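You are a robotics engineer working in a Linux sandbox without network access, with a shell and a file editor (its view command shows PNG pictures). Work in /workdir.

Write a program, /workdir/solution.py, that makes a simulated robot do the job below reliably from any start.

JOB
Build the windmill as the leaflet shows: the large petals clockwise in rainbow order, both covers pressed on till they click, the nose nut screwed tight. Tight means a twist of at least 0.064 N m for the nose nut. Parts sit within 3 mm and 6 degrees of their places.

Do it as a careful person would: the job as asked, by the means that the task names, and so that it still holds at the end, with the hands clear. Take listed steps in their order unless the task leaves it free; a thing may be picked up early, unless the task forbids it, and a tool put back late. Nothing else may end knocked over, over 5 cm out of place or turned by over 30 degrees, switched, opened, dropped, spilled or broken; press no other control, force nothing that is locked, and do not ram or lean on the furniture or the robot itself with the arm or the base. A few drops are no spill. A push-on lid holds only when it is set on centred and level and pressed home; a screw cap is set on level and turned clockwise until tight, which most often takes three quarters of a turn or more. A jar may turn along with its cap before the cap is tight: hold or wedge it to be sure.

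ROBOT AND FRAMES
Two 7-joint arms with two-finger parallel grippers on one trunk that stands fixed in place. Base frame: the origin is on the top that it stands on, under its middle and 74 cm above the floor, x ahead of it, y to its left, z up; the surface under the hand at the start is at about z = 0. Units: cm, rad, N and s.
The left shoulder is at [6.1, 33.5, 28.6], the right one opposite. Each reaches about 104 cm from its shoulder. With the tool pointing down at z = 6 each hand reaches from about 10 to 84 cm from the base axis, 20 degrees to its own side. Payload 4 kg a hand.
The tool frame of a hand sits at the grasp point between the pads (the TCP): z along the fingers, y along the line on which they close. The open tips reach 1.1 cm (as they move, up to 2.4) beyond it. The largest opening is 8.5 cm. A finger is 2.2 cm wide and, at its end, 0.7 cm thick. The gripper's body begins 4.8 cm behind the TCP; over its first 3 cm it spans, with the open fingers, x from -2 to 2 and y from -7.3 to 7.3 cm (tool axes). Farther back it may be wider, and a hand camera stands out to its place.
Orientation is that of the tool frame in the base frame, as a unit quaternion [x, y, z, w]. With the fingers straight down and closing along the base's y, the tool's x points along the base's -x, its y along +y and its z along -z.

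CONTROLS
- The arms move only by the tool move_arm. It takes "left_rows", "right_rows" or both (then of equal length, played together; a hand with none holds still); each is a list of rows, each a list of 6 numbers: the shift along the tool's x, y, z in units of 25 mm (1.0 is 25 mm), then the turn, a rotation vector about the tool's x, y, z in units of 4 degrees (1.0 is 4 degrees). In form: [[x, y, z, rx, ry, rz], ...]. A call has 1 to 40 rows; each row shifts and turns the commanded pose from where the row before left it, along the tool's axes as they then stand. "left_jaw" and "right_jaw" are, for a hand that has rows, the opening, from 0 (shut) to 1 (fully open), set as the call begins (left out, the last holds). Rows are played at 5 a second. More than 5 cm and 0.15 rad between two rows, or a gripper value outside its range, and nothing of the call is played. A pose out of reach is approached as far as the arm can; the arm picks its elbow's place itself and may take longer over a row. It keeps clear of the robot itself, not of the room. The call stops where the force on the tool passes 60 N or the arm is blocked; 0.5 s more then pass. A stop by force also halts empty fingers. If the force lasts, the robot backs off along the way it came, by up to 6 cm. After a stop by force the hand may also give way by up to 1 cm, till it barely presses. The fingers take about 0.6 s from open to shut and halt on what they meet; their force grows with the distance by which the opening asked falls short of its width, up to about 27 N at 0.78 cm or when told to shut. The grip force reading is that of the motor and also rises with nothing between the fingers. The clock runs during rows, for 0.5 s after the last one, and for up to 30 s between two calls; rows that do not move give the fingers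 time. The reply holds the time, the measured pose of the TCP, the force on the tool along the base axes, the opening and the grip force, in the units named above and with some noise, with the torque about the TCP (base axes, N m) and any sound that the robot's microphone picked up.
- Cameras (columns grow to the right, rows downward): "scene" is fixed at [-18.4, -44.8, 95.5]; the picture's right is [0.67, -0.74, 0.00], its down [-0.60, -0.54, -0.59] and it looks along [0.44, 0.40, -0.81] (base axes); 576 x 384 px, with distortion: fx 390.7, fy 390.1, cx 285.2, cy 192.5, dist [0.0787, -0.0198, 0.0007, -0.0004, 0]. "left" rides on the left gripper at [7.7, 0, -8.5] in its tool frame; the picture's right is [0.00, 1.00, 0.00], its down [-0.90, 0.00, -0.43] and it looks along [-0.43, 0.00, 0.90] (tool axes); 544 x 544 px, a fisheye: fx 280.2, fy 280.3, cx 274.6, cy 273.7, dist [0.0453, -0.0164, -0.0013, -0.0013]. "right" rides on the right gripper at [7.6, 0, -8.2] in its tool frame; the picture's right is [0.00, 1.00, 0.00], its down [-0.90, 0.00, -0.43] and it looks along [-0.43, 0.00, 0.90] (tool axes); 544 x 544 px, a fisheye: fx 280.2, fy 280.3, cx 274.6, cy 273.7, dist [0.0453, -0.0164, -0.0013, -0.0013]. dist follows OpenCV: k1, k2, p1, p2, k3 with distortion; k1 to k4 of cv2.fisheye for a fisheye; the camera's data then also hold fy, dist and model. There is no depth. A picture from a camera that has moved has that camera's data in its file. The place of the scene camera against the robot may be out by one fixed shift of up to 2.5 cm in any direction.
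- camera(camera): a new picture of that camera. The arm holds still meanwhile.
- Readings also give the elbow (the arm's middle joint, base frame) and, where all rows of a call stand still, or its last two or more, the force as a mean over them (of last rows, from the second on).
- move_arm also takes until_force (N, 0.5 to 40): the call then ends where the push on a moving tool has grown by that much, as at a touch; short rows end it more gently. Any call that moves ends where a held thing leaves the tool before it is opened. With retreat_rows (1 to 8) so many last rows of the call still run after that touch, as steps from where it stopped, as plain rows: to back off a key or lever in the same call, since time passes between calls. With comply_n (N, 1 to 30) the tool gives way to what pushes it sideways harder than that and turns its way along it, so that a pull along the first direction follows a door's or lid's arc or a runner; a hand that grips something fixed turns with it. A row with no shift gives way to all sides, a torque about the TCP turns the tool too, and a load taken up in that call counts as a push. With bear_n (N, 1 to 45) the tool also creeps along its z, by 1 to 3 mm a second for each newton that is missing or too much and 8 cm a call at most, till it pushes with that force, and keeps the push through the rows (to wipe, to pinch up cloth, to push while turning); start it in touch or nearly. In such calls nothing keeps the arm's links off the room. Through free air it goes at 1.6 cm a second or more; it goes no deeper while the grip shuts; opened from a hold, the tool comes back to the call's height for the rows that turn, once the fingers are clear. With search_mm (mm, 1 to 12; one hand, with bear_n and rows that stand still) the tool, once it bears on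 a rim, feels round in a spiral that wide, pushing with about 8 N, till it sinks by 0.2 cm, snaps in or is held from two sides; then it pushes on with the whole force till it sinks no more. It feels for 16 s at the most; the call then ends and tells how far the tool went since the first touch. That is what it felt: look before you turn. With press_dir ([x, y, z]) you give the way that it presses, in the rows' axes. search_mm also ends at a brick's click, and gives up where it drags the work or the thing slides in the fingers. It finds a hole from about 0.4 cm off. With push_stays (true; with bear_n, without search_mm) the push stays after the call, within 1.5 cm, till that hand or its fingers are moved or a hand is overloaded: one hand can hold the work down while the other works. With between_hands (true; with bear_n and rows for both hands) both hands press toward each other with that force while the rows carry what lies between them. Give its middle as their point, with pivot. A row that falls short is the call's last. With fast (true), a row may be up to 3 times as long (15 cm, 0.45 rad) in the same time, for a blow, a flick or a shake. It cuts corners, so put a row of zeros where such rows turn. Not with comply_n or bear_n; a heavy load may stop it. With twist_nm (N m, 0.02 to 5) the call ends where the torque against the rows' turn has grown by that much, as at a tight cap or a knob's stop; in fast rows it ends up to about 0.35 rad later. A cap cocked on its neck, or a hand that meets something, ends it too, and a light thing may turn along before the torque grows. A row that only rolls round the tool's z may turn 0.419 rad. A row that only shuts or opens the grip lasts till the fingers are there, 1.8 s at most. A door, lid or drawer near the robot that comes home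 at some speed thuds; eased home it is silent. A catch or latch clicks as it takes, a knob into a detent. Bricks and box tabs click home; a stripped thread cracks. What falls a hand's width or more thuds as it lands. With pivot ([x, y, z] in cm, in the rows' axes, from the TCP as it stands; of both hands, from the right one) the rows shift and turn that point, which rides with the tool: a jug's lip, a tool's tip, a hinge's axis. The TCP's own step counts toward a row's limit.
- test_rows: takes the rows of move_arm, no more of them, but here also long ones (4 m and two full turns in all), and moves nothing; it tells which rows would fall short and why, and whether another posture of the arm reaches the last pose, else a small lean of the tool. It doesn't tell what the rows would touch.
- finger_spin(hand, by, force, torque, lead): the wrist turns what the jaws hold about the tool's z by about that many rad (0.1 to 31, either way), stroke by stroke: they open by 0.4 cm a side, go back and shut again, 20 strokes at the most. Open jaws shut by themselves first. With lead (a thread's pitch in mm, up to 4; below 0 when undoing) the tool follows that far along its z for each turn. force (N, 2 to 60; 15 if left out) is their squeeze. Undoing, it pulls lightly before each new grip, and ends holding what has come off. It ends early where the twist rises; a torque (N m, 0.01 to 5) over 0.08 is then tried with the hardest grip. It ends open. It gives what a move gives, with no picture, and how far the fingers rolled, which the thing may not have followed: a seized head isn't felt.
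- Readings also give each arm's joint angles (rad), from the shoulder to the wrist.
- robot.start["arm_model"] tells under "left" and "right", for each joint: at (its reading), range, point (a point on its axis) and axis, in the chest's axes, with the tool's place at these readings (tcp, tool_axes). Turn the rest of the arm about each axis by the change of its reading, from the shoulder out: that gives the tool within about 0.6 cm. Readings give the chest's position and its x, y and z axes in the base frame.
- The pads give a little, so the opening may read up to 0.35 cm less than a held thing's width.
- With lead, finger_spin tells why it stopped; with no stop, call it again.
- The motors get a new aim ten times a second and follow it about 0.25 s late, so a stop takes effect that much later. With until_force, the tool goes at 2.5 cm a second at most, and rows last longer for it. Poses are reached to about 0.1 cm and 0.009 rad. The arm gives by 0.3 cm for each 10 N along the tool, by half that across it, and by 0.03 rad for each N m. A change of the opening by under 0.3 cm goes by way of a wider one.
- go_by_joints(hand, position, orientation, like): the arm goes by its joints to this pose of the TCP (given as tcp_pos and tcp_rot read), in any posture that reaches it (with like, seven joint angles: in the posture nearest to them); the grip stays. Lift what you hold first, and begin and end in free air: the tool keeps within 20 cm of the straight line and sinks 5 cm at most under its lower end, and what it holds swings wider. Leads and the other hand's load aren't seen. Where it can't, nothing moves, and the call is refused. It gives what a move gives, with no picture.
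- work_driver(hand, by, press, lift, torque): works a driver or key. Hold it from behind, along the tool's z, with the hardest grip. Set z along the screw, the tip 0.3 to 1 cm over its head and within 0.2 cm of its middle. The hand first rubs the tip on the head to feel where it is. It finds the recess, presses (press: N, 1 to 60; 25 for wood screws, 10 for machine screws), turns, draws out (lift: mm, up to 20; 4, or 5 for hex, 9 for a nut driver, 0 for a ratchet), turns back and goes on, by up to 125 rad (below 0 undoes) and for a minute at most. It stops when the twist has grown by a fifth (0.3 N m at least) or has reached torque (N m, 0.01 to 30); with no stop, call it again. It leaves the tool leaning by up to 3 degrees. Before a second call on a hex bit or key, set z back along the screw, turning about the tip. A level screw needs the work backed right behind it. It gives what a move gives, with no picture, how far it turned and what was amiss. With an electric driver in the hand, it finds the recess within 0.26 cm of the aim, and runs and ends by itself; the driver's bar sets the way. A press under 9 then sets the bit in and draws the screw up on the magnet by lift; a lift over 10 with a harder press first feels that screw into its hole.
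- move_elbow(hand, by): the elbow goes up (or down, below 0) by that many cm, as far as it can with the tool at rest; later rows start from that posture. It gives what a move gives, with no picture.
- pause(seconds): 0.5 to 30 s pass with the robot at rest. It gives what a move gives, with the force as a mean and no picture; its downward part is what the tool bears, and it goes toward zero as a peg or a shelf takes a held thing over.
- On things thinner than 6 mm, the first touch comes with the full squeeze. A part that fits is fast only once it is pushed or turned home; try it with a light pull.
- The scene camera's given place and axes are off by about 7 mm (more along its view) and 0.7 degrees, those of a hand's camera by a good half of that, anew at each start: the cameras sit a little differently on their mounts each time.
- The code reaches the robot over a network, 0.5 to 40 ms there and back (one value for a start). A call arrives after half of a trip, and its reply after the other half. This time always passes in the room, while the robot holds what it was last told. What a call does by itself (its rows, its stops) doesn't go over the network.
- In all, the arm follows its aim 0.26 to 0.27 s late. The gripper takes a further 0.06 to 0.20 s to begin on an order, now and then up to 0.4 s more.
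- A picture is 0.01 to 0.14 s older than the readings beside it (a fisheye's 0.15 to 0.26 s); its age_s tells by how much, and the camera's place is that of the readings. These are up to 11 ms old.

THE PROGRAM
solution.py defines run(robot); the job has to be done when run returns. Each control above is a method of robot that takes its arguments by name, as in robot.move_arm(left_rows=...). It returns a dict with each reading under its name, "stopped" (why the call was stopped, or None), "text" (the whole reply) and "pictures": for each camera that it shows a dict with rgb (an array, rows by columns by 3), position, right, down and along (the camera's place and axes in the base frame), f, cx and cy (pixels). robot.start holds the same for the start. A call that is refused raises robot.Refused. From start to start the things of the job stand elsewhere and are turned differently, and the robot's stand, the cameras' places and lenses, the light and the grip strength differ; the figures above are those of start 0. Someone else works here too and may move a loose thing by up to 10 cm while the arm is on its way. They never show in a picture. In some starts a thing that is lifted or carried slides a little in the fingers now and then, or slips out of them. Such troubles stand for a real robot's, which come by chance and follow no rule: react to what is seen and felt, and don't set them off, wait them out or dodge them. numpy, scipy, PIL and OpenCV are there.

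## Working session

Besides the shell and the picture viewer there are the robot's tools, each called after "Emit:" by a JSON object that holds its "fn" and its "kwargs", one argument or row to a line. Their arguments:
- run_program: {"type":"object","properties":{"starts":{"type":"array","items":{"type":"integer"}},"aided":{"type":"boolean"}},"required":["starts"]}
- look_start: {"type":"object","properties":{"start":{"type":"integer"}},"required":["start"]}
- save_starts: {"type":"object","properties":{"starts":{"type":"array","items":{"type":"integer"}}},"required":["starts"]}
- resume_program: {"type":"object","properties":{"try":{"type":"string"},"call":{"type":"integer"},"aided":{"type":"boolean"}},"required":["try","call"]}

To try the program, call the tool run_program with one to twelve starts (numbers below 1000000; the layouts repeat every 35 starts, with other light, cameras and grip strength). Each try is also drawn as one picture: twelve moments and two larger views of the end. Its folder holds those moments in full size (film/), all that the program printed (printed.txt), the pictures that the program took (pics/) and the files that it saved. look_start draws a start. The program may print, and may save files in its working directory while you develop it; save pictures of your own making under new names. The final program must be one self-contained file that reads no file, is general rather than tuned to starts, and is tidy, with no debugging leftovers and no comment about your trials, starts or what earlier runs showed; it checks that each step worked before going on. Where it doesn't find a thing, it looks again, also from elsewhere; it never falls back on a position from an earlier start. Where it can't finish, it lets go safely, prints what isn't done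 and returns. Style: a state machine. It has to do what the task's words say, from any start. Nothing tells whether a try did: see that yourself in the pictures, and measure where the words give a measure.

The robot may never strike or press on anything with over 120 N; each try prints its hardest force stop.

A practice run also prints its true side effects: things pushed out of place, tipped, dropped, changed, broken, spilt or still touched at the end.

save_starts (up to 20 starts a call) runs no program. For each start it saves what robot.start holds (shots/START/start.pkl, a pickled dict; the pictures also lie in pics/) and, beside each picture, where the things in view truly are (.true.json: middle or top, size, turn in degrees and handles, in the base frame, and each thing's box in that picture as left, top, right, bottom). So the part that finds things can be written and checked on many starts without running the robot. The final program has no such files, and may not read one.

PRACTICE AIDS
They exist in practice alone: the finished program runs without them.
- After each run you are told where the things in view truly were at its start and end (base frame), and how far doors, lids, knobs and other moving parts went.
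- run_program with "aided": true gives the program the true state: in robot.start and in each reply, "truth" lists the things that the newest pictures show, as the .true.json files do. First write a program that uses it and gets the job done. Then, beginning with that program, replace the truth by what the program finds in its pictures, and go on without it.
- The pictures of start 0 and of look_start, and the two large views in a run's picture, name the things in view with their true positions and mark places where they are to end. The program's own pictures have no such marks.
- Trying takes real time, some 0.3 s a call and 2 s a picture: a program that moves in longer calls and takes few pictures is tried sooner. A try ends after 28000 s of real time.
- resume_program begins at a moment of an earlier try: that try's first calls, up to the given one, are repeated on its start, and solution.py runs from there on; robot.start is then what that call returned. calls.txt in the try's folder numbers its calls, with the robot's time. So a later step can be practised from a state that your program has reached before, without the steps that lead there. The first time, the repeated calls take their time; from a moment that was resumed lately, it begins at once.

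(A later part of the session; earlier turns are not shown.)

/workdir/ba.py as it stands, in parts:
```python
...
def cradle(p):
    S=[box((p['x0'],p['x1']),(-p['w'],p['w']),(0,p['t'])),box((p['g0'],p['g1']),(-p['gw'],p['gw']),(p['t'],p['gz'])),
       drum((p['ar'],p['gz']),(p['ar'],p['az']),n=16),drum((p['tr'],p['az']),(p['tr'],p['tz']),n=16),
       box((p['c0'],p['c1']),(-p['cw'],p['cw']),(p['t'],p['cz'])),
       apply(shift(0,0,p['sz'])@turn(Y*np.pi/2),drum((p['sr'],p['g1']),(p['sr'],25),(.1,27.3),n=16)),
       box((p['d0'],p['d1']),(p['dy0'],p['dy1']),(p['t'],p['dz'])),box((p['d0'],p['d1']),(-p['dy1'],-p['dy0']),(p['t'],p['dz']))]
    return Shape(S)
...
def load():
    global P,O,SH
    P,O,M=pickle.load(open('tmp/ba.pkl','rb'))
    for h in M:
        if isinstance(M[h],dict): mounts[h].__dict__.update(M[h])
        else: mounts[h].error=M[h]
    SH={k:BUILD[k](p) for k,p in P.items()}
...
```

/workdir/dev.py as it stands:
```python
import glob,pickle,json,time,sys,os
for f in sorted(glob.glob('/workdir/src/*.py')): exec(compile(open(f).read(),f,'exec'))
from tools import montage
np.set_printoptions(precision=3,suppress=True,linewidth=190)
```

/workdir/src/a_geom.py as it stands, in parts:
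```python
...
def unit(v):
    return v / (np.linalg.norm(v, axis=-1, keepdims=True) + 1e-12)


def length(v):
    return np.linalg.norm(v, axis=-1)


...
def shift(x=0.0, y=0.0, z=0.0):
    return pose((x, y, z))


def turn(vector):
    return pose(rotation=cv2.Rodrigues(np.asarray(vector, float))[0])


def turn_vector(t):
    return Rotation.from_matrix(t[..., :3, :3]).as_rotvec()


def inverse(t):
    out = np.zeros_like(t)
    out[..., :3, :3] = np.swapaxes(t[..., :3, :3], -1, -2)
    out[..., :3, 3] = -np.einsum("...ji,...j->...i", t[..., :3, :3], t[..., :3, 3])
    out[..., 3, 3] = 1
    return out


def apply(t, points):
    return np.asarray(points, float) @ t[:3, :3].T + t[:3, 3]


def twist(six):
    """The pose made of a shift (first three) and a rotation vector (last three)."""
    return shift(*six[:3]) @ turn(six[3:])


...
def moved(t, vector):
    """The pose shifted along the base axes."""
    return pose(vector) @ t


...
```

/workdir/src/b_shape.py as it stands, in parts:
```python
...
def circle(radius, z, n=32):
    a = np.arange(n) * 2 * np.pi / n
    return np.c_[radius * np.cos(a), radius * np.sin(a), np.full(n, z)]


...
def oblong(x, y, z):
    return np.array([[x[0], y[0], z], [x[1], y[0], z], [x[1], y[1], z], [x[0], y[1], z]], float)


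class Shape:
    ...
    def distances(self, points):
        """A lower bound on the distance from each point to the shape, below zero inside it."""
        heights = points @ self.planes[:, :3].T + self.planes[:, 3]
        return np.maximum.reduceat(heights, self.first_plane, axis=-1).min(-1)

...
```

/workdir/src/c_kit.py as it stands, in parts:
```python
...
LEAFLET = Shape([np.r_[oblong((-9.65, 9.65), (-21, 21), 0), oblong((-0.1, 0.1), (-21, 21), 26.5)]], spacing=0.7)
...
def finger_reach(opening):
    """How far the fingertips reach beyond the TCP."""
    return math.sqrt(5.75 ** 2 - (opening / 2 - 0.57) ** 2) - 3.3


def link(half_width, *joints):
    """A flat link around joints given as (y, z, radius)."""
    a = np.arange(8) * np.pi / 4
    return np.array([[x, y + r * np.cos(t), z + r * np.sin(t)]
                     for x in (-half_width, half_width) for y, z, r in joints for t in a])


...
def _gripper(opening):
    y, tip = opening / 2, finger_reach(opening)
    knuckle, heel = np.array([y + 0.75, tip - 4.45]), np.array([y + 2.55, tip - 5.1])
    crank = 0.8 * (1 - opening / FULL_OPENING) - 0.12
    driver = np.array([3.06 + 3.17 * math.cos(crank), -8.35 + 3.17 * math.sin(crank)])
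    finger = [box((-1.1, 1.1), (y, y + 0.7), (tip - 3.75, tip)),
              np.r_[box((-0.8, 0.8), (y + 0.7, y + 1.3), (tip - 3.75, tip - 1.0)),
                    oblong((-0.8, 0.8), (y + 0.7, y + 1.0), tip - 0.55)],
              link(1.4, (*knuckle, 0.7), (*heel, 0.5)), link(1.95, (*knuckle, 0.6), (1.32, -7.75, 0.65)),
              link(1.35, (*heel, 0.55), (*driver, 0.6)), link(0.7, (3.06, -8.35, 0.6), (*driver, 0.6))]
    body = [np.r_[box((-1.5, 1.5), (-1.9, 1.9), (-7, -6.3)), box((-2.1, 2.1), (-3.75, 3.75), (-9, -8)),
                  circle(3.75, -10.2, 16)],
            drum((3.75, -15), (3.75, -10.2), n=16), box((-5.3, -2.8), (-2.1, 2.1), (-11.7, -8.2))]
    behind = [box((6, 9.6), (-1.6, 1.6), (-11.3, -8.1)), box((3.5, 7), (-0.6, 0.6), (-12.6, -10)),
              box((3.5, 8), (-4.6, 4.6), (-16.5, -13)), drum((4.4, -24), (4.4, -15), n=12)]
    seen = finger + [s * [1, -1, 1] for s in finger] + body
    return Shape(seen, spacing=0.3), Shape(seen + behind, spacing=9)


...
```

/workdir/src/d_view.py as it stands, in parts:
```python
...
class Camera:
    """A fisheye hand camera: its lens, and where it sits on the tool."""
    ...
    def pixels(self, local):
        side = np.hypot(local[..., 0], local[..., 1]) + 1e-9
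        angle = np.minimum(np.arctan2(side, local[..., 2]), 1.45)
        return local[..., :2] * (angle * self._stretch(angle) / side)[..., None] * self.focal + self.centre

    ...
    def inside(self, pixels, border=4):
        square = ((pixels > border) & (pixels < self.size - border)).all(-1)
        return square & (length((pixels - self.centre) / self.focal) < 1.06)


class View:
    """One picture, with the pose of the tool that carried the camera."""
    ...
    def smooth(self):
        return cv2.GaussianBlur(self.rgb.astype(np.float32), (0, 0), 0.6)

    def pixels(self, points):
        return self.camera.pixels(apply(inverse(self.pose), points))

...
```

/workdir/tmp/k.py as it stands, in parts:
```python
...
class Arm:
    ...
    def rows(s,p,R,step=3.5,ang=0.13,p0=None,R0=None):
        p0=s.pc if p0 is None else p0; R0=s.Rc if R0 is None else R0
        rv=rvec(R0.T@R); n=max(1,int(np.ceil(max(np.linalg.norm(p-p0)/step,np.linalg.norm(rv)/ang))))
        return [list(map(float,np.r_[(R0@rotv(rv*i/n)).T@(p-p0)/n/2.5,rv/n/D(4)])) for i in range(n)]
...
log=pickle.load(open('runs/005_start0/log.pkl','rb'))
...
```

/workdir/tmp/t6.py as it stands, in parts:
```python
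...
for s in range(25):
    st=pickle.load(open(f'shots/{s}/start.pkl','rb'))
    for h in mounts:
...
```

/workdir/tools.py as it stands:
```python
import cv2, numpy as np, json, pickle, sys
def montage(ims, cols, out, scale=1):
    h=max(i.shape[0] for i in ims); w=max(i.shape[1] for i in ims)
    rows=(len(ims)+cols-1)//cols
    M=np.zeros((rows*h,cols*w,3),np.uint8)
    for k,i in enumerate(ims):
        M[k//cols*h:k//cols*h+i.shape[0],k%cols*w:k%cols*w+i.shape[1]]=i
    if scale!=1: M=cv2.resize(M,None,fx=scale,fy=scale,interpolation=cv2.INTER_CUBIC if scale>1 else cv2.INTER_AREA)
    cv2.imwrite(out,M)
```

View /workdir/tmp/m.png

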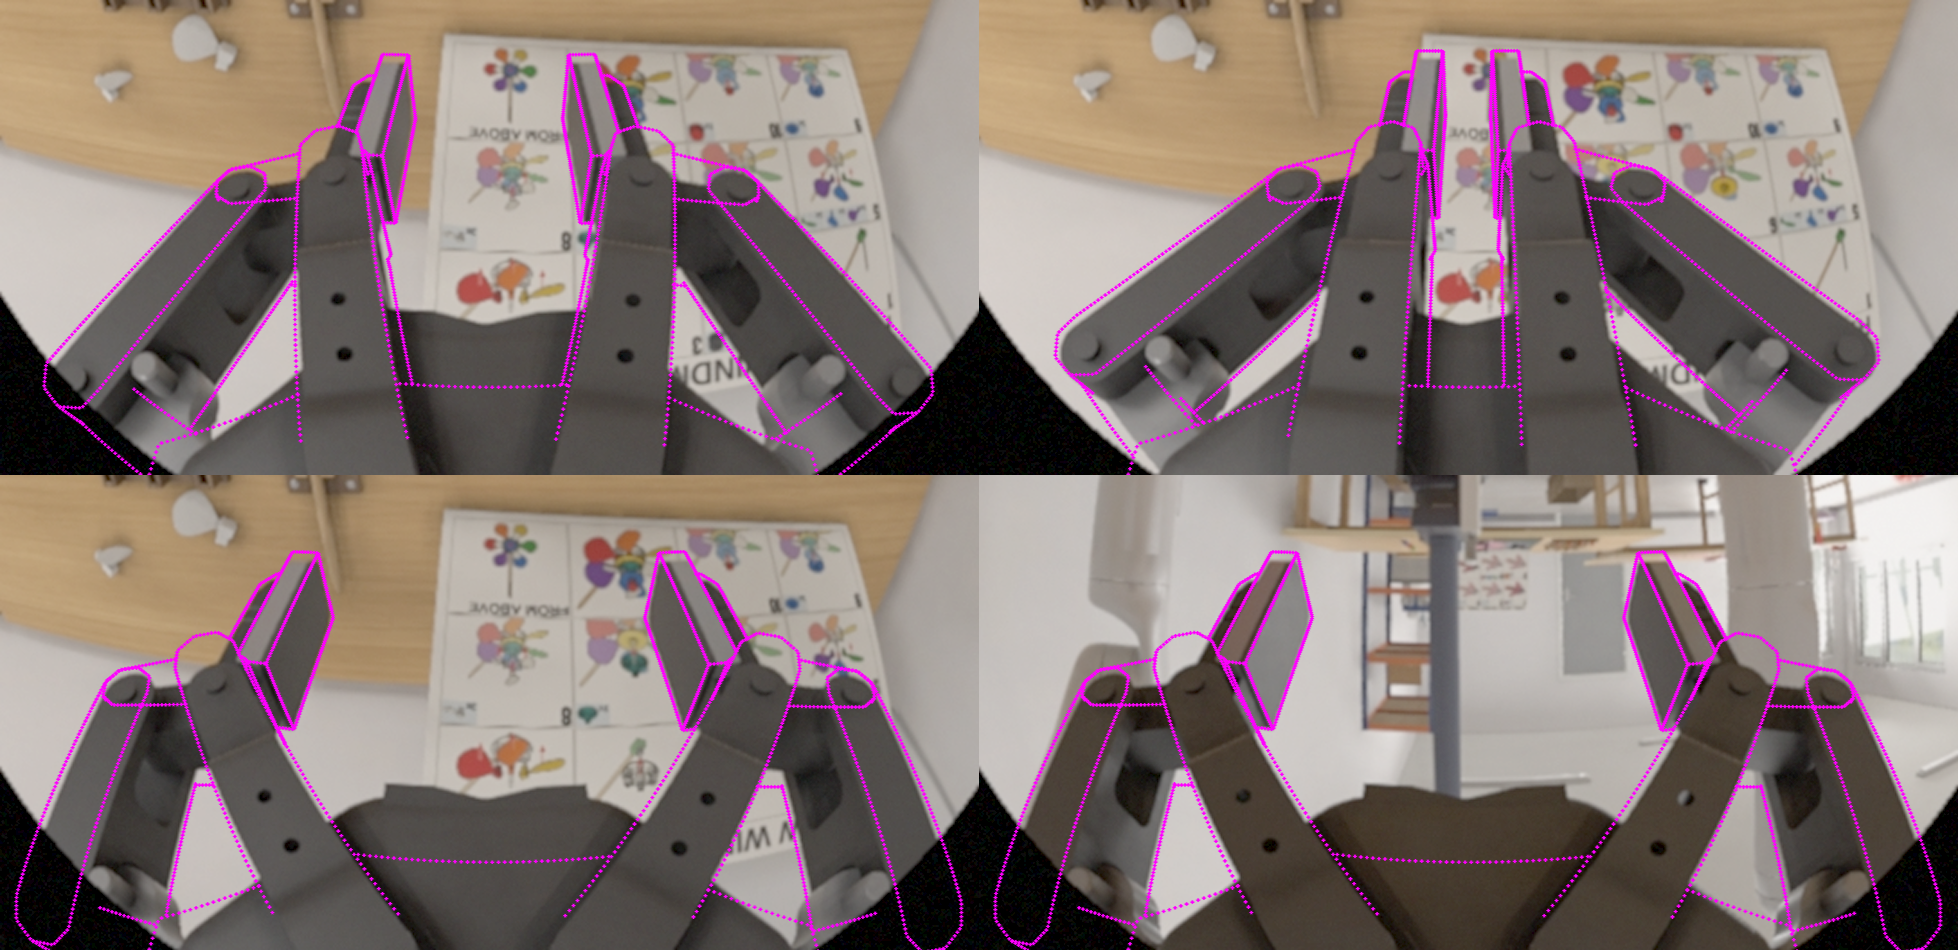

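View /workdir/tmp/m2.png

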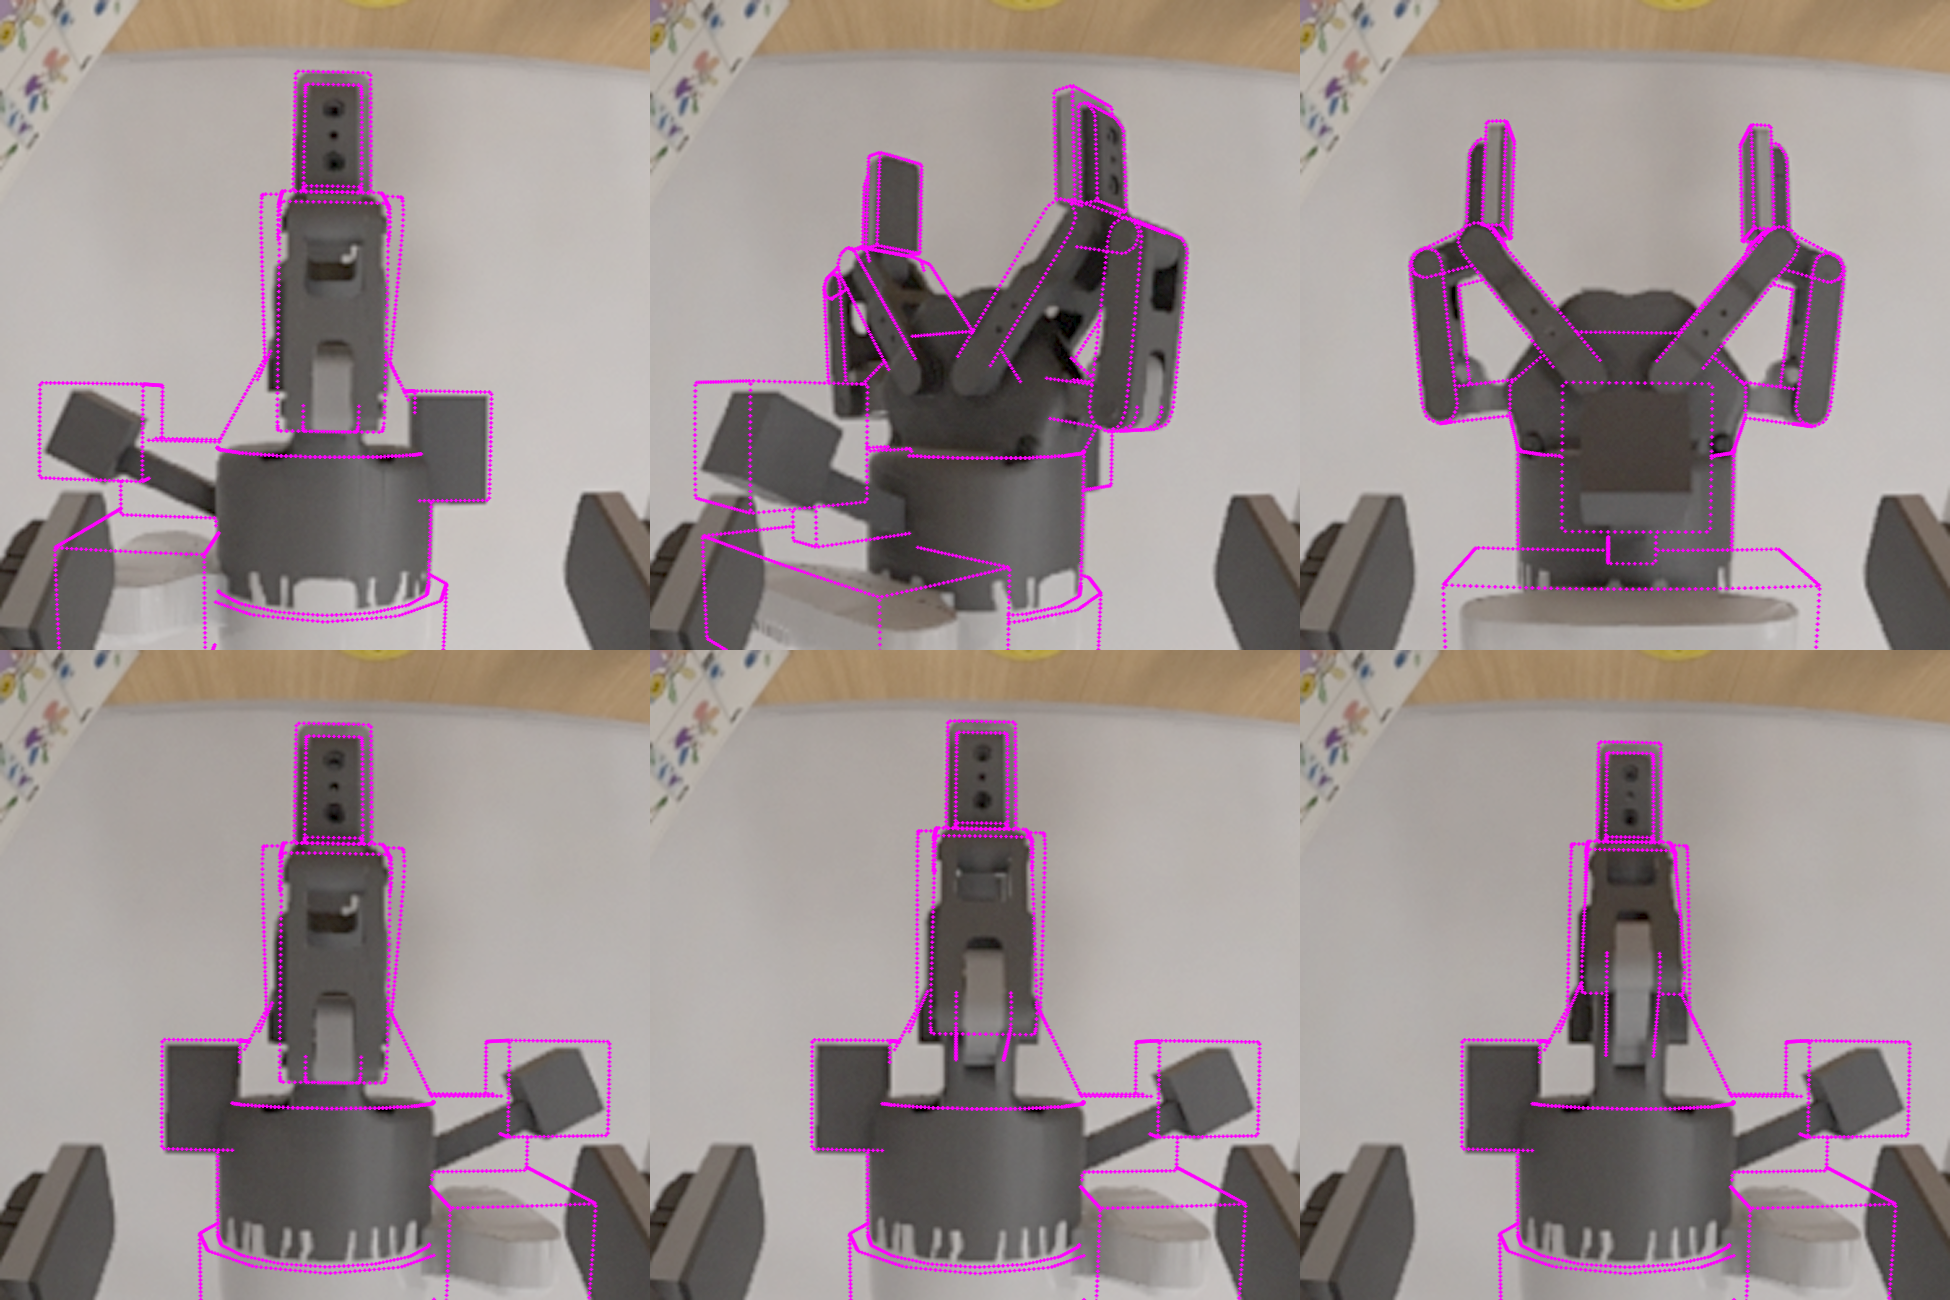

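```bash
cd /workdir && python3 - <<'E'
s=open('src/c_kit.py').read()
s=s.replace('''link(1.4, (*knuckle, 0.7), (*heel, 0.5)), link(1.95, (*knuckle, 0.6), (1.32, -7.75, 0.65)),
''','''link(1.1, (*knuckle, 0.6), (*heel, 0.5)),
              np.r_[link(1.5, (*knuckle, 0.6)), link(1.95, (*(0.7 * knuckle + 0.3 * root), 0.55), (*root, 0.6))],
''').replace('''    crank = 0.8''','''    root = np.array([1.32, -7.75])
    crank = 0.8''').replace('box((-1.5, 1.5), (-1.9, 1.9), (-7, -6.3)), box((-2.1, 2.1), (-3.75, 3.75), (-9, -8))','oblong((-1.5, 1.5), (-2.1, 2.1), -4.8), oblong((-1.5, 1.5), (-3.8, 3.8), -8)')
s=s.replace('''behind = [box((6, 9.6), (-1.6, 1.6), (-11.3, -8.1)), box((3.5, 7), (-0.6, 0.6), (-12.6, -10)),
              box((3.5, 8), (-4.6, 4.6), (-16.5, -13))''','''behind = [apply(shift(7.9, 0, -9.7) @ turn(-Y * rad(25.5)), box((-1.3, 1.3), (-1.5, 1.5), (-1.2, 1.3))),
              np.r_[box((3.4, 3.6), (-0.6, 0.6), (-12.8, -11.6)), box((6.8, 7), (-0.6, 0.6), (-11, -9.8))],
              box((3.5, 7.6), (-4.6, 4.6), (-17, -13.8))''').replace("** 2) - 3.3\n","** 2) - 3.33\n")
open('src/c_kit.py','w').write(s)
E
cat > src/h_chain.py <<'E'


# ----------------------------------------------------------------------------------------------
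# The arms: kinematics, room to move, paths
# ----------------------------------------------------------------------------------------------

UPPER_ARM, FOREARM, HAND_LENGTH = 42.08, 31.43, 30.95
JOINT_MAX = np.array([3.05, 2.19, 3.05, 2.53, 3.05, 2.04, 3.05])
JOINT_MIN = np.array([-3.05, -2.19, -3.05, 0.25, -3.05, -2.04, -3.05])
HALF_TURN = np.diag([-1.0, -1.0, 1.0])
HAND_BALLS = np.array([[0, 0, -26, 5], [0, 0, -21, 4.8], [0, 0, -16, 4.8], [0, 0, -11, 4.4], [0, 0, -6.5, 3.2],
                       [0, 4.8, -7, 2.7], [0, -4.8, -7, 2.7], [0, 4.8, -4, 2.7], [0, -4.8, -4, 2.7],
                       [8, 0, -9.8, 2.4], [-4, 0, -10, 2.8], [5.6, 2.5, -15.5, 2.8], [5.6, -2.5, -15.5, 2.8]])
ARM_RADII = np.array([5, 5, 5, 5, 6.2, 5, 4.8, 4.8, 4.8, 5.4])


def about(axis, angle):
    """Rotation matrices about y (axis 1) or z (axis 2), for an array of angles."""
    i, j = (axis + 1) % 3, (axis + 2) % 3
    out = np.zeros(np.shape(angle) + (3, 3))
    out[..., axis, axis] = 1
    out[..., i, i] = out[..., j, j] = np.cos(angle)
    out[..., j, i] = np.sin(angle)
    out[..., i, j] = -np.sin(angle)
    return out


def joint_margin(q):
    return np.minimum(JOINT_MAX - q, q - JOINT_MIN).min(-1)


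class Chain:
    """The kinematics of one arm. All methods but follow take arrays of postures or poses."""

    def __init__(self, side):
        self.sign = 1 if side == "left" else -1
        self.shoulder = np.array([6.0, 33.0 * self.sign, 28.58])
        self.senses = np.array([-self.sign, 1, self.sign, 1, self.sign, 1, self.sign])

    def forward(self, q):
        """The tool's pose, the elbow, the wrist and the joints' axes."""
        angles = np.asarray(q) * self.senses
        frames = list(itertools.accumulate((about(2 - k % 2, angles[..., k]) for k in range(7)), np.matmul))
        aside = -0.64 * self.sign * frames[2][..., 1]
        elbow = self.shoulder + 1.18 * self.sign * frames[0][..., 1] + UPPER_ARM * frames[1][..., 2] + aside
        wrist = elbow + aside + FOREARM * frames[3][..., 2]
        tool = np.zeros(angles.shape[:-1] + (4, 4))
        tool[..., :3, :3] = frames[6] @ HALF_TURN
        tool[..., :3, 3] = wrist + HAND_LENGTH * frames[5][..., 2]
        tool[..., 3, 3] = 1
        axes = np.stack([frames[k][..., 2 - k % 2] * self.senses[k] for k in range(7)], -2)
        return tool, elbow, wrist, axes

    def backward(self, tool, swivel, wrist_flip):
        """The postures that reach a pose, with the elbow swung out of the upright plane by the swivel."""
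        centre = tool[..., :3, 3] - HAND_LENGTH * tool[..., :3, 2]
        shoulder, wrist = self.shoulder, centre
        for _ in range(3):
            span, along = length(wrist - shoulder), unit(wrist - shoulder)
            bend = np.arccos(np.clip((span ** 2 - UPPER_ARM ** 2 - FOREARM ** 2) / (2 * UPPER_ARM * FOREARM), -1, 1))
            rise = np.arctan2(FOREARM * np.sin(bend), UPPER_ARM + FOREARM * np.cos(bend))[..., None]
            level = unit(np.cross(Z, along))
            out = np.cross(along, level) * np.cos(swivel)[..., None] + level * np.sin(swivel)[..., None]
            upper, hinge = along * np.cos(rise) + out * np.sin(rise), np.cross(out, along)
            first = np.arctan2(upper[..., 1], upper[..., 0])
            across = about(2, first)[..., 1]
            shoulder, wrist = self.shoulder + 1.18 * self.sign * across, centre + 1.28 * self.sign * hinge
        third = np.arctan2((np.cross(across, hinge) * upper).sum(-1), (across * hinge).sum(-1))
        forearm = np.stack([np.cross(hinge, upper), hinge, upper], -1) @ about(1, bend)
        m = np.swapaxes(forearm, -1, -2) @ tool[..., :3, :3] @ HALF_TURN
        angles = (first, np.arccos(np.clip(upper[..., 2], -1, 1)), third, bend,
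                  np.arctan2(wrist_flip * m[..., 1, 2], wrist_flip * m[..., 0, 2]),
                  wrist_flip * np.arccos(np.clip(m[..., 2, 2], -1, 1)),
                  np.arctan2(wrist_flip * m[..., 2, 1], -wrist_flip * m[..., 2, 0]))
        return np.stack(np.broadcast_arrays(*angles), -1) * self.senses

    def follow(self, q, goal):
        """The postures on the tool's straight way to a goal, each the least change from the last."""
        trail = [np.asarray(q, float)]
        for target in between(self.forward(q)[0], goal, 1.5, 0.08) + [goal]:
            tool, elbow, wrist, axes = self.forward(trail[-1])
            levers = tool[:3, 3] - np.array([self.shoulder] * 2 + [elbow] * 2 + [wrist] * 3)
            jacobian = np.r_[np.cross(axes, levers).T / 30, axes.T]
            error = np.r_[(target - tool)[:3, 3] / 30, turn_vector(target @ inverse(tool))]
            trail.append(trail[-1] + jacobian.T @ np.linalg.solve(jacobian @ jacobian.T + 1e-4 * np.eye(6), error))
        return np.array(trail)

    def balls(self, q, on_hand):
        """Centres and radii of balls that cover the arm, with the given ones (in the tool frame) at the end."""
        tool, elbow, wrist, _ = self.forward(q)
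        arm = [self.shoulder + (elbow - self.shoulder) * k for k in (0.3, 0.48, 0.65, 0.83, 1)]
        arm += [elbow + (wrist - elbow) * k for k in (0.2, 0.4, 0.6, 0.8, 1)]
        hand = on_hand[:, :3] @ np.swapaxes(tool[..., :3, :3], -1, -2) + tool[..., None, :3, 3]
        return np.concatenate([np.stack(arm, -2), hand], -2), np.r_[ARM_RADII, on_hand[:, 3]]


def between(start, goal, step, angle):
    """Evenly spaced poses on the straight way from one pose to another, the goal included."""
    spin = turn_vector(inverse(start) @ goal)
    way = goal[:3, 3] - start[:3, 3]
    n = max(1, math.ceil(max(length(way) / step, length(spin) / angle)))
    return [moved(start @ turn(spin * k / n), way * k / n) for k in range(1, n + 1)]


def to_box(points, low, high):
    return length(np.maximum(np.maximum(low - points, points - high), 0))


def to_post(points, foot, top):
    return to_box(points, np.r_[foot[:2], 0], np.r_[foot[:2], top])


class Room:
    """What the arms keep away from. The walls are known by their distance from the cradle."""

    LEFT_WALL, FAR_WALL = 63.0, 42.0
    MAST_FOOT, ARM_FOOT = 7.0, 6.0

    def __init__(self):
        self.axle = None
        self.leaflet = None
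        self.rotor_top = 0.0

    def to_walls(self, points):
        if self.axle is None:
            return np.minimum(47 - points[..., 1], 68 - points[..., 0])
        return np.minimum(self.axle[1] + self.LEFT_WALL - points[..., 1], self.axle[0] + self.FAR_WALL - points[..., 0])

    def to_leaflet(self, points):
        if self.leaflet is not None:
            return LEAFLET.distances(apply(inverse(self.leaflet), points))
        if self.axle is None:
            return to_box(points, np.array([47, -99, 0]), np.array([99, 99, 27]))
        return to_box(points, self.axle + [18, 3, 0], self.axle + [45, 58, 27])

    def to_mast(self, points):
        return to_box(points, np.array([-10, -7, 0]), np.array([6, 7, 120]))

    def to_windmill(self, points):
        if self.axle is None:
            return points[..., 2] - 17
        aside = length(points[..., :2] - self.axle[:2])
        rotor = np.hypot(np.maximum(aside - 13.5, 0), np.maximum(points[..., 2] - self.rotor_top, 0))
        return np.minimum(to_post(points, self.axle, 16) - 1.3, rotor)

    def to_furniture(self, points):
        return np.minimum(np.minimum(self.to_walls(points), self.to_leaflet(points)), self.to_mast(points))
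E
sed -n 1,200p ex3.py; cat runs/006_start0/calls.txt | head -30
```

```text
def run(robot):
    X=Ex(robot,[34,-3])
    X.go('left',[38,12,30],Rz(D(180))@DOWN)
    for yaw in (180,135,90,0):
        X.go('left',[38,12,30],Rz(D(yaw))@DOWN)
        if yaw==180: X.views('right','grip',[38,12,38],[(90,64,24)])
        else: X.shot('right','grip')
    for j in (.5,.15,0,1):
        X.A['left'].move(jaw=j); X.A['left'].take(robot.pause(seconds=1)); X.shot('right','grip'); X.shot('left','self')
    X.go('right',[40,-35,35],DOWN)
    X.views('left','axle',[34,-3,12],[(180,0,17),(180,50,18),(-135,50,18),(-90,50,18),(-90,0,17),(-45,30,18),(0,0,17)])
    X.views('left','cradle',[36,-3,2],[(-90,20,18),(-135,20,18),(180,10,20)],zmin=4)
    X.views('left','green',[38.2,32,1.2],[(0,-25,15),(60,0,14),(90,40,14),(140,40,14),(-140,30,14),(-90,40,14),(-90,0,14),(180,0,14)],zmin=3)
    X.views('left','nut',[14.3,20.1,0.9],[(-160,0,14),(-160,40,13),(160,0,14),(160,35,13)])
    X.views('left','rack',[33.6,15,1.0],[(-90,-25,15),(-90,20,15),(-150,20,15),(150,10,15)],zmin=4)
    X.views('left','purple',[17.5,2,1.0],[(-90,-20,15),(-90,40,14),(-135,40,14),(180,20,14)],zmin=3)
    X.views('left','collar',[25.2,1.9,0.7],[(-90,-20,13),(-90,10,13),(-60,30,13)],zmin=3)
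    X.go('left',[35,35,35],DOWN)
    X.views('right','spetal2',[59.1,-31.5,1.4],[(0,-25,14),(0,0,13),(0,45,13),(50,45,13),(90,45,13),(130,30,13),(180,0,14),(-90,30,13),(-50,45,13)])
    X.views('right','shub',[16.1,-41.2,3],[(180,0,14),(180,40,14),(140,20,14),(100,20,14),(140,45,14)])
    X.views('right','scover',[29.9,-36.7,0.8],[(90,-25,15),(90,0,14),(120,45,14),(180,10,14)])
    X.views('right','blue',[30.4,-15,2.3],[(90,-25,15),(90,20,15),(30,30,15),(150,30,15)],zmin=5)
    X.views('right','axle',[34,-3,12],[(180,0,17),(135,50,18),(90,50,18),(45,30,18),(0,0,17)])
    X.views('right','cradle',[36,-3,2],[(90,20,18),(135,20,18)],zmin=5)
    pickle.dump(X.log,open('log.pkl','wb'))
1 9.8 s go_by_joints
2 10.5 s go_by_joints
3 21.8 s go_by_joints
4 21.8 s camera
5 24.8 s go_by_joints
6 24.8 s camera
7 27.9 s go_by_joints
8 27.9 s camera
9 33.1 s go_by_joints
10 33.1 s camera
11 34.8 s move_arm
12 36.3 s pause
13 36.3 s camera
14 36.4 s camera
15 37.5 s move_arm
16 39.0 s pause
17 39.0 s camera
18 39.1 s camera
19 40.0 s move_arm
20 41.5 s pause
21 41.5 s camera
22 41.5 s camera
23 42.9 s move_arm
24 44.4 s pause
25 44.4 s camera
26 44.4 s camera
27 57.4 s go_by_joints
28 68.1 s go_by_joints
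29 68.1 s camera
30 71.6 s go_by_joints
```

```bash
cd /workdir && cat > tmp/v.py <<'E'
exec(open('dev.py').read())
logs=pickle.load(open('runs/006_start0/log.pkl','rb'))+pickle.load(open('runs/005_start0/log.pkl','rb'))
st=pickle.load(open('shots/0/start.pkl','rb'))
cams={h:Camera(st,h) for h in ('left','right')}
cams['left'].mount=twist([8.32,0.15,-8.78,-0.3545,-0.351,1.5425]); cams['right'].mount=twist([7.9,-0.616,-9.42,-0.353,-0.3445,1.5355])
def mk(e):
    h=e['hand']; return View({'pictures':{h:e['pic']},h+'_tcp_pos':e['p'],h+'_gripper_width':e['poses'][h][2] if 'poses' in e else 8.5},cams[h])
V=[mk(e) for e in logs]
for h in ('left','right'):
    c=Chain(h); q=np.array(st[h+'_joint angles']); T=c.forward(q)[0]; print(T[:3,3],st[h+'_tcp_pos'],np.abs(c.backward(T,np.linspace(-1.5,1.5,301),1)-q).max(1).min())
    print(gap(c.forward(c.follow(q,moved(T,[3,5,-9])@turn([.3,0,.2]))[-1])[0],moved(T,[3,5,-9])@turn([.3,0,.2])))
c=np.array([0,0,8.]); out=[]
for k,v in enumerate(V):
    uv=v.pixels(c)
    if v.camera.inside(uv,50) and uv[1]<420: out.append((length(v.eye-c),k))
print(sorted(out))
ims=[]
for d,k in sorted(out)[:9]:
    v=V[k]; im=(255*(v.rgb[...,::-1]/255)**.6).astype(np.uint8).copy()
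    for P in [circle(5,0,60),circle(5,10,60),circle(5,20,60),apply(shift(6,33),circle(5,0,60)),apply(shift(6,-33),circle(5,0,60)),np.linspace([0,0,0],[0,0,60],61)]:
        for p in v.pixels(P): cv2.circle(im,(int(p[0]),int(p[1])),1,(255,0,255),-1)
    ims.append(im)
montage(ims,3,'tmp/m.png',1.15)
E
python3 tmp/v.py
```

```text
[35.739 11.834 35.816] [35.74, 11.82, 35.79] 0.013462842315576151
(np.float64(0.00025580318555466894), np.float64(1.1795418713739028e-06))
[ 48.239 -25.11   26.989] [48.23, -25.09, 26.97] 0.004855588881836015
(np.float64(0.0004232230582899728), np.float64(4.115363837176627e-06))
[(np.float64(29.50912179823991), 32), (np.float64(35.75834357320717), 26), (np.float64(46.631354069298055), 19), (np.float64(50.719542620985486), 52), (np.float64(52.915805854424214), 13), (np.float64(56.77237765176151), 44), (np.float64(59.56422196047336), 23), (np.float64(60.17519065263054), 114), (np.float64(60.20871708665239), 112), (np.float64(61.025712227820776), 113), (np.float64(61.40214963504519), 46), (np.float64(79.41263458760908), 108)]
```

View /workdir/tmp/m.png

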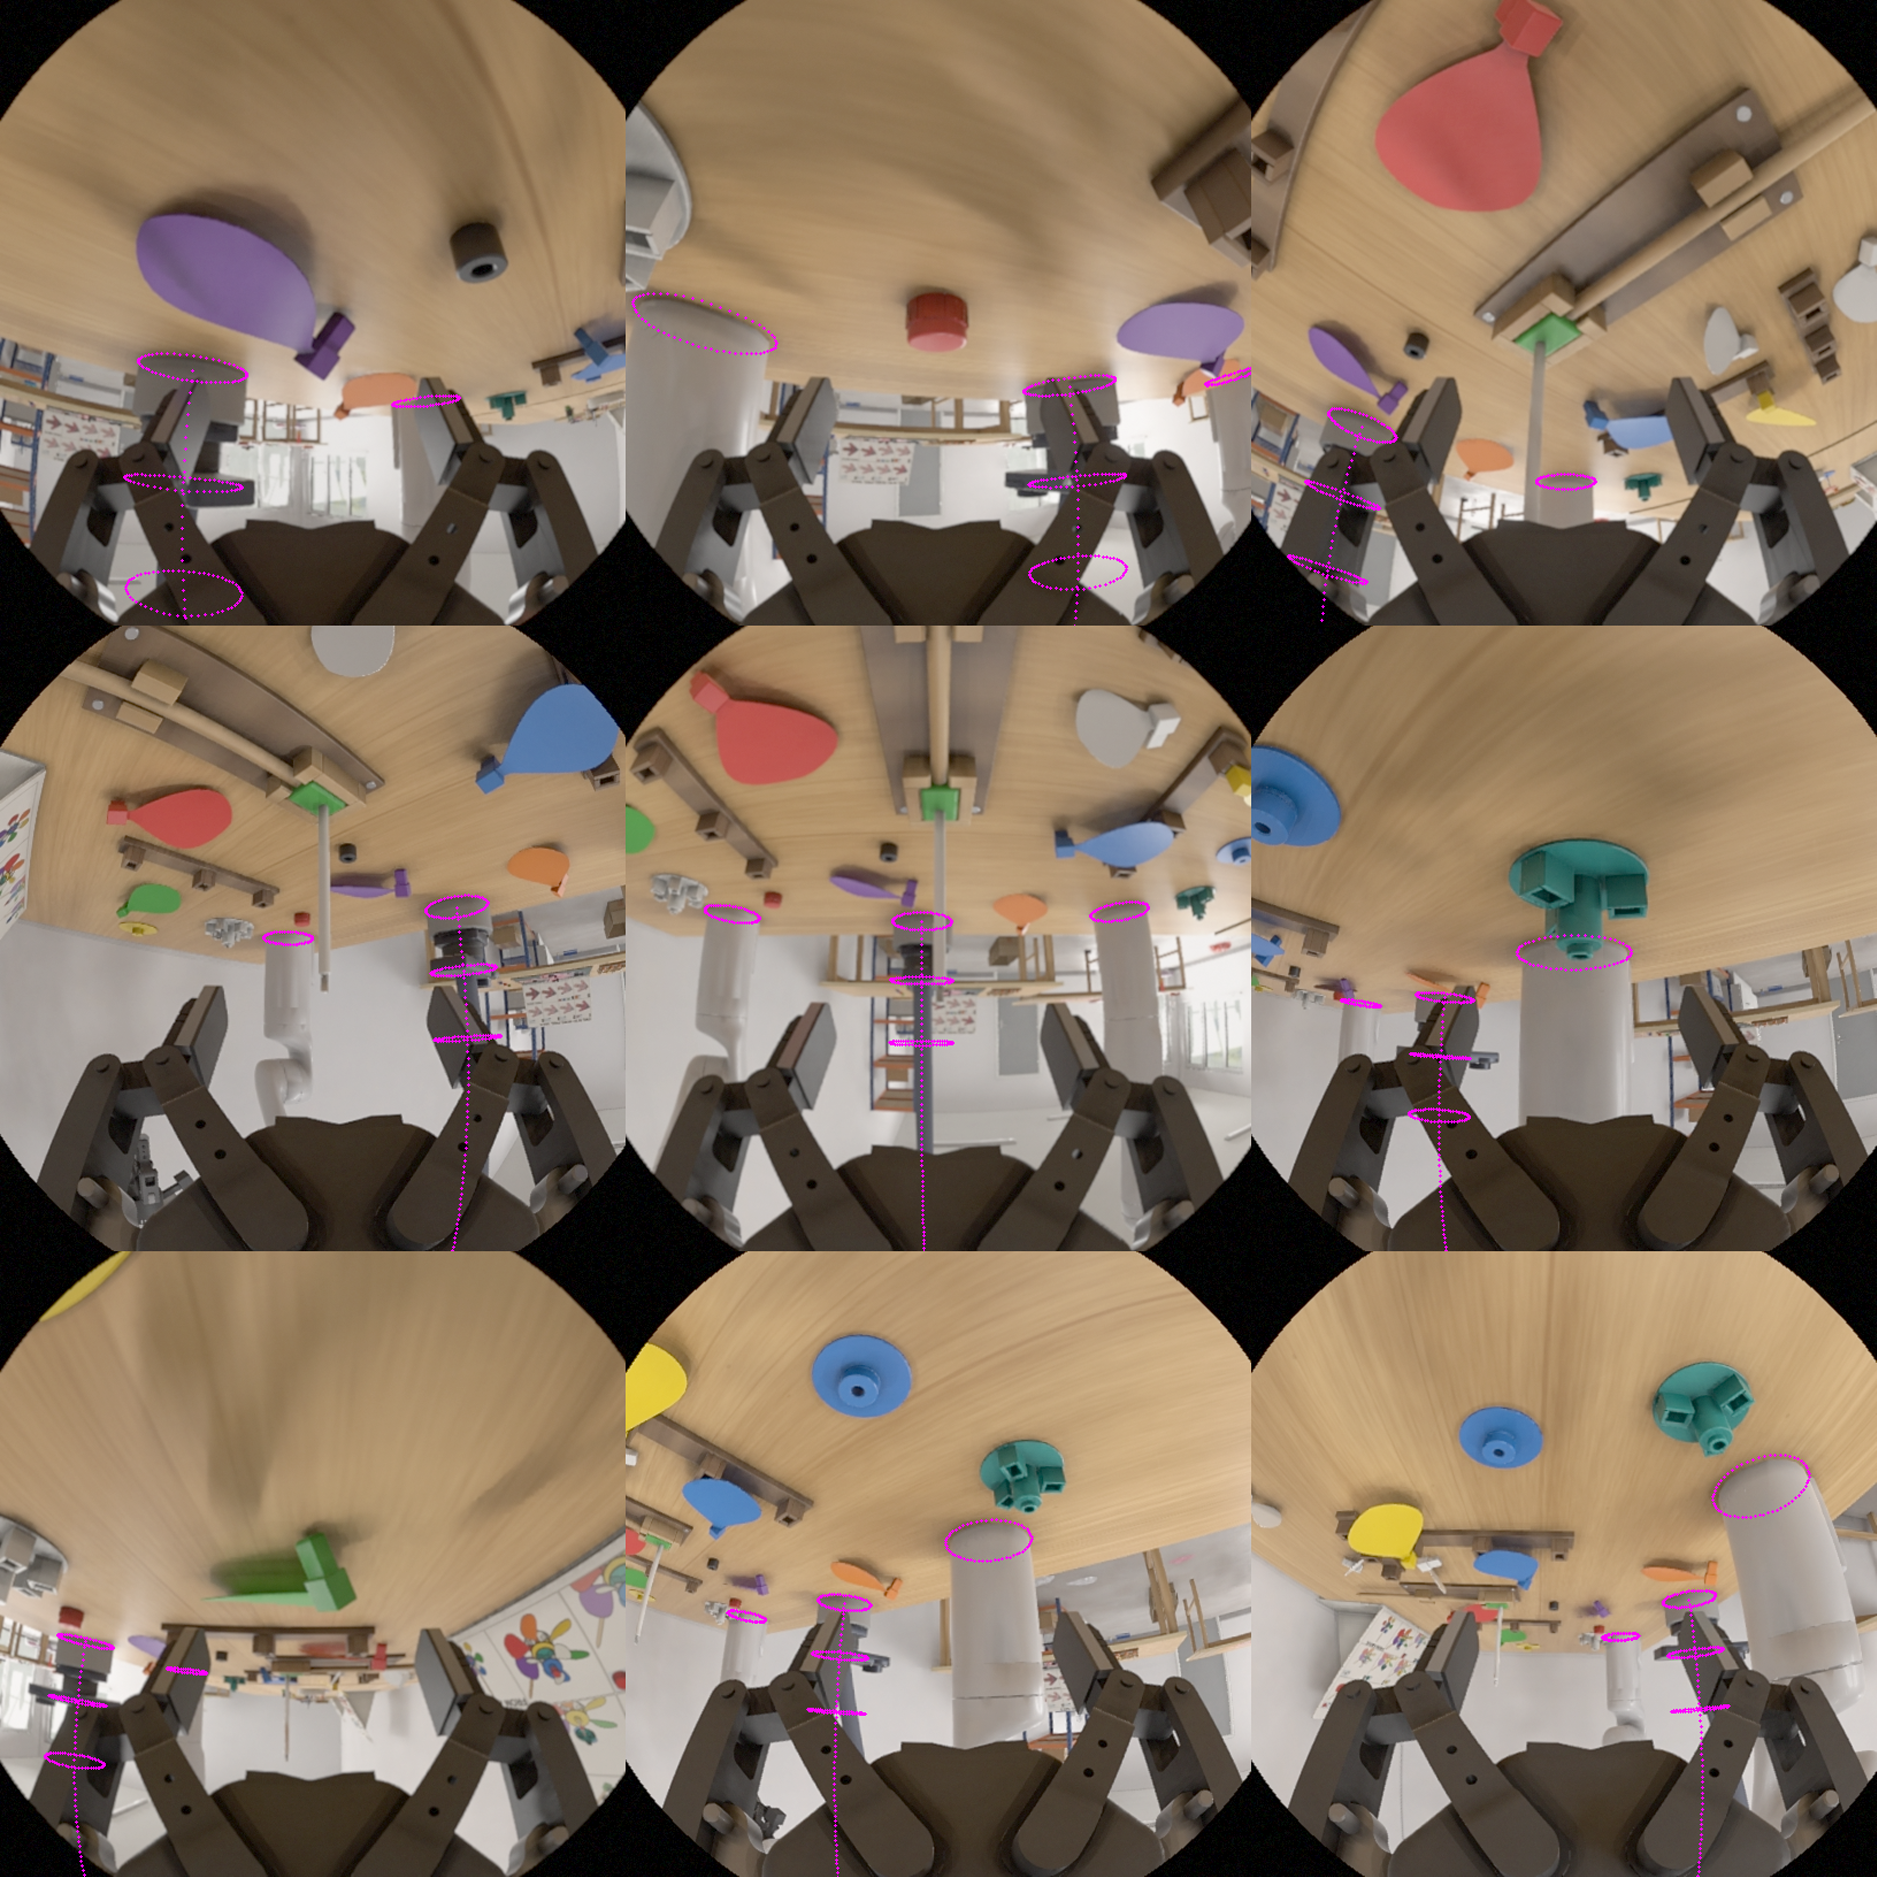

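```bash
cd /workdir && cat > tmp/v.py <<'E'
exec(open('dev.py').read())
W=1500; im=np.full((W,W,3),40,np.uint8); rows=[]
def xy(u,v): return int(W/2+u*330),int(W/2-v*280)
for t in np.arange(-2,2.6,.5):
    cv2.line(im,xy(t,-3),xy(t,3),(80,80,80)); cv2.line(im,xy(-3,t),xy(3,t),(80,80,80)); cv2.putText(im,str(t),xy(t,-2.5),0,.5,(255,255,255)); cv2.putText(im,str(t),xy(-2.2,t),0,.5,(255,255,255))
rng=np.random.default_rng(0)
for s in range(25):
    st=pickle.load(open(f'shots/{s}/start.pkl','rb'))
    for h in ('left','right'):
        v=View(st,Camera(st,h)); a=v.smooth[40:290:2,90:454:2].reshape(-1,3); wood=np.median(a,0)
        rows.append(wood); print(s,h,wood,end=' | ')
        L=np.log((v.smooth+8)/(wood+8)); g=cv2.morphologyEx(L,cv2.MORPH_GRADIENT,np.ones((3,3))).max(2)
        m=np.zeros((544,544),bool)
        for t in json.load(open(f'shots/{s}/pics/000_{h}.true.json'))['things']:
            if 'box' in t and t['name'] not in('leaflet','windmill stick') and any(k in t['name'] for k in ('petal','hub','nut','collar')):
                l,tp,r,b=t['box']; m[max(tp,0):b,max(l,0):r]=True
        m[310:]=False; m&=g<.3
        ys,xs=np.nonzero(m)
        for k in rng.permutation(len(ys))[:2500]:
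            p=L[ys[k],xs[k]]; c=v.rgb[ys[k],xs[k]]/wood*[170,125,75]
            cv2.circle(im,xy(p[0]-p[1],p[2]-p[1]),1,tuple(int(min(255,x*1.2)) for x in c[::-1]),-1)
cv2.imwrite('tmp/m.png',im)
E
python3 tmp/v.py
```

```text
0 left [142.502 103.376  62.149] | 0 right [147.934 108.031  65.689] | 1 left [155.772 120.256  79.038] | 1 right [163.562 127.93   85.897] | 2 left [189.889 141.003  83.296] | 2 right [186.604 133.256  72.672] | 3 left [165.772 121.292  68.961] | 3 right [156.928 113.933  67.249] | 4 left [150.624 110.354  65.194] | 4 right [148.253 109.465  66.071] | 5 left [174.012 136.744  81.622] | 5 right [173.649 126.927  73.868] | 6 left [156.03  116.992  69.715] | 6 right [176.961 127.394  76.005] | 7 left [133.111  96.779  56.052] | 7 right [152.86  110.428  64.319] | 8 left [143.087 104.18   61.927] | 8 right [156.632 109.412  67.493] | 9 left [170.457 120.01   66.722] | 9 right [161.704 113.29   62.488] | 10 left [148.339 110.024  63.464] | 10 right [162.101 119.427  72.555] | 11 left [155.186 119.745  73.956] | 11 right [174.976 131.845  78.413] | 12 left [147.172 103.345  58.394] | 12 right [187.303 138.93   84.084] | 13 left [186.658 138.299  85.428] | 13 right [163.336 119.157  74.182] | 14 left [144.801 104.195  61.131] | 14 right [160.952 113.31   65.363] | 15 left [151.531 112.529  66.028] | 15 right [178.991 134.055  80.92 ] | 16 left [175.092 121.636  63.554] | 16 right [223.972 158.181  86.957] | 17 left [189.56  148.296  95.192] | 17 right [197.717 146.794  88.809] | 18 left [123.477  86.404  49.582] | 18 right [180.825 124.958  70.629] | 19 left [166.27  133.78   84.119] | 19 right [170.449 121.777  72.477] | 20 left [173.259 124.853  69.121] | 20 right [182.374 123.056  66.252] | 21 left [211.069 152.143  91.479] | 21 right [199.35  145.998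  89.321] | 22 left [186.991 142.894  89.055] | 22 right [211.622 150.348  85.108] | 23 left [173.39  131.569  82.727] | 23 right [166.841 122.372  74.539] | 24 left [174.643 125.946  76.471] | 24 right [168.747 122.676  74.053] | 
```

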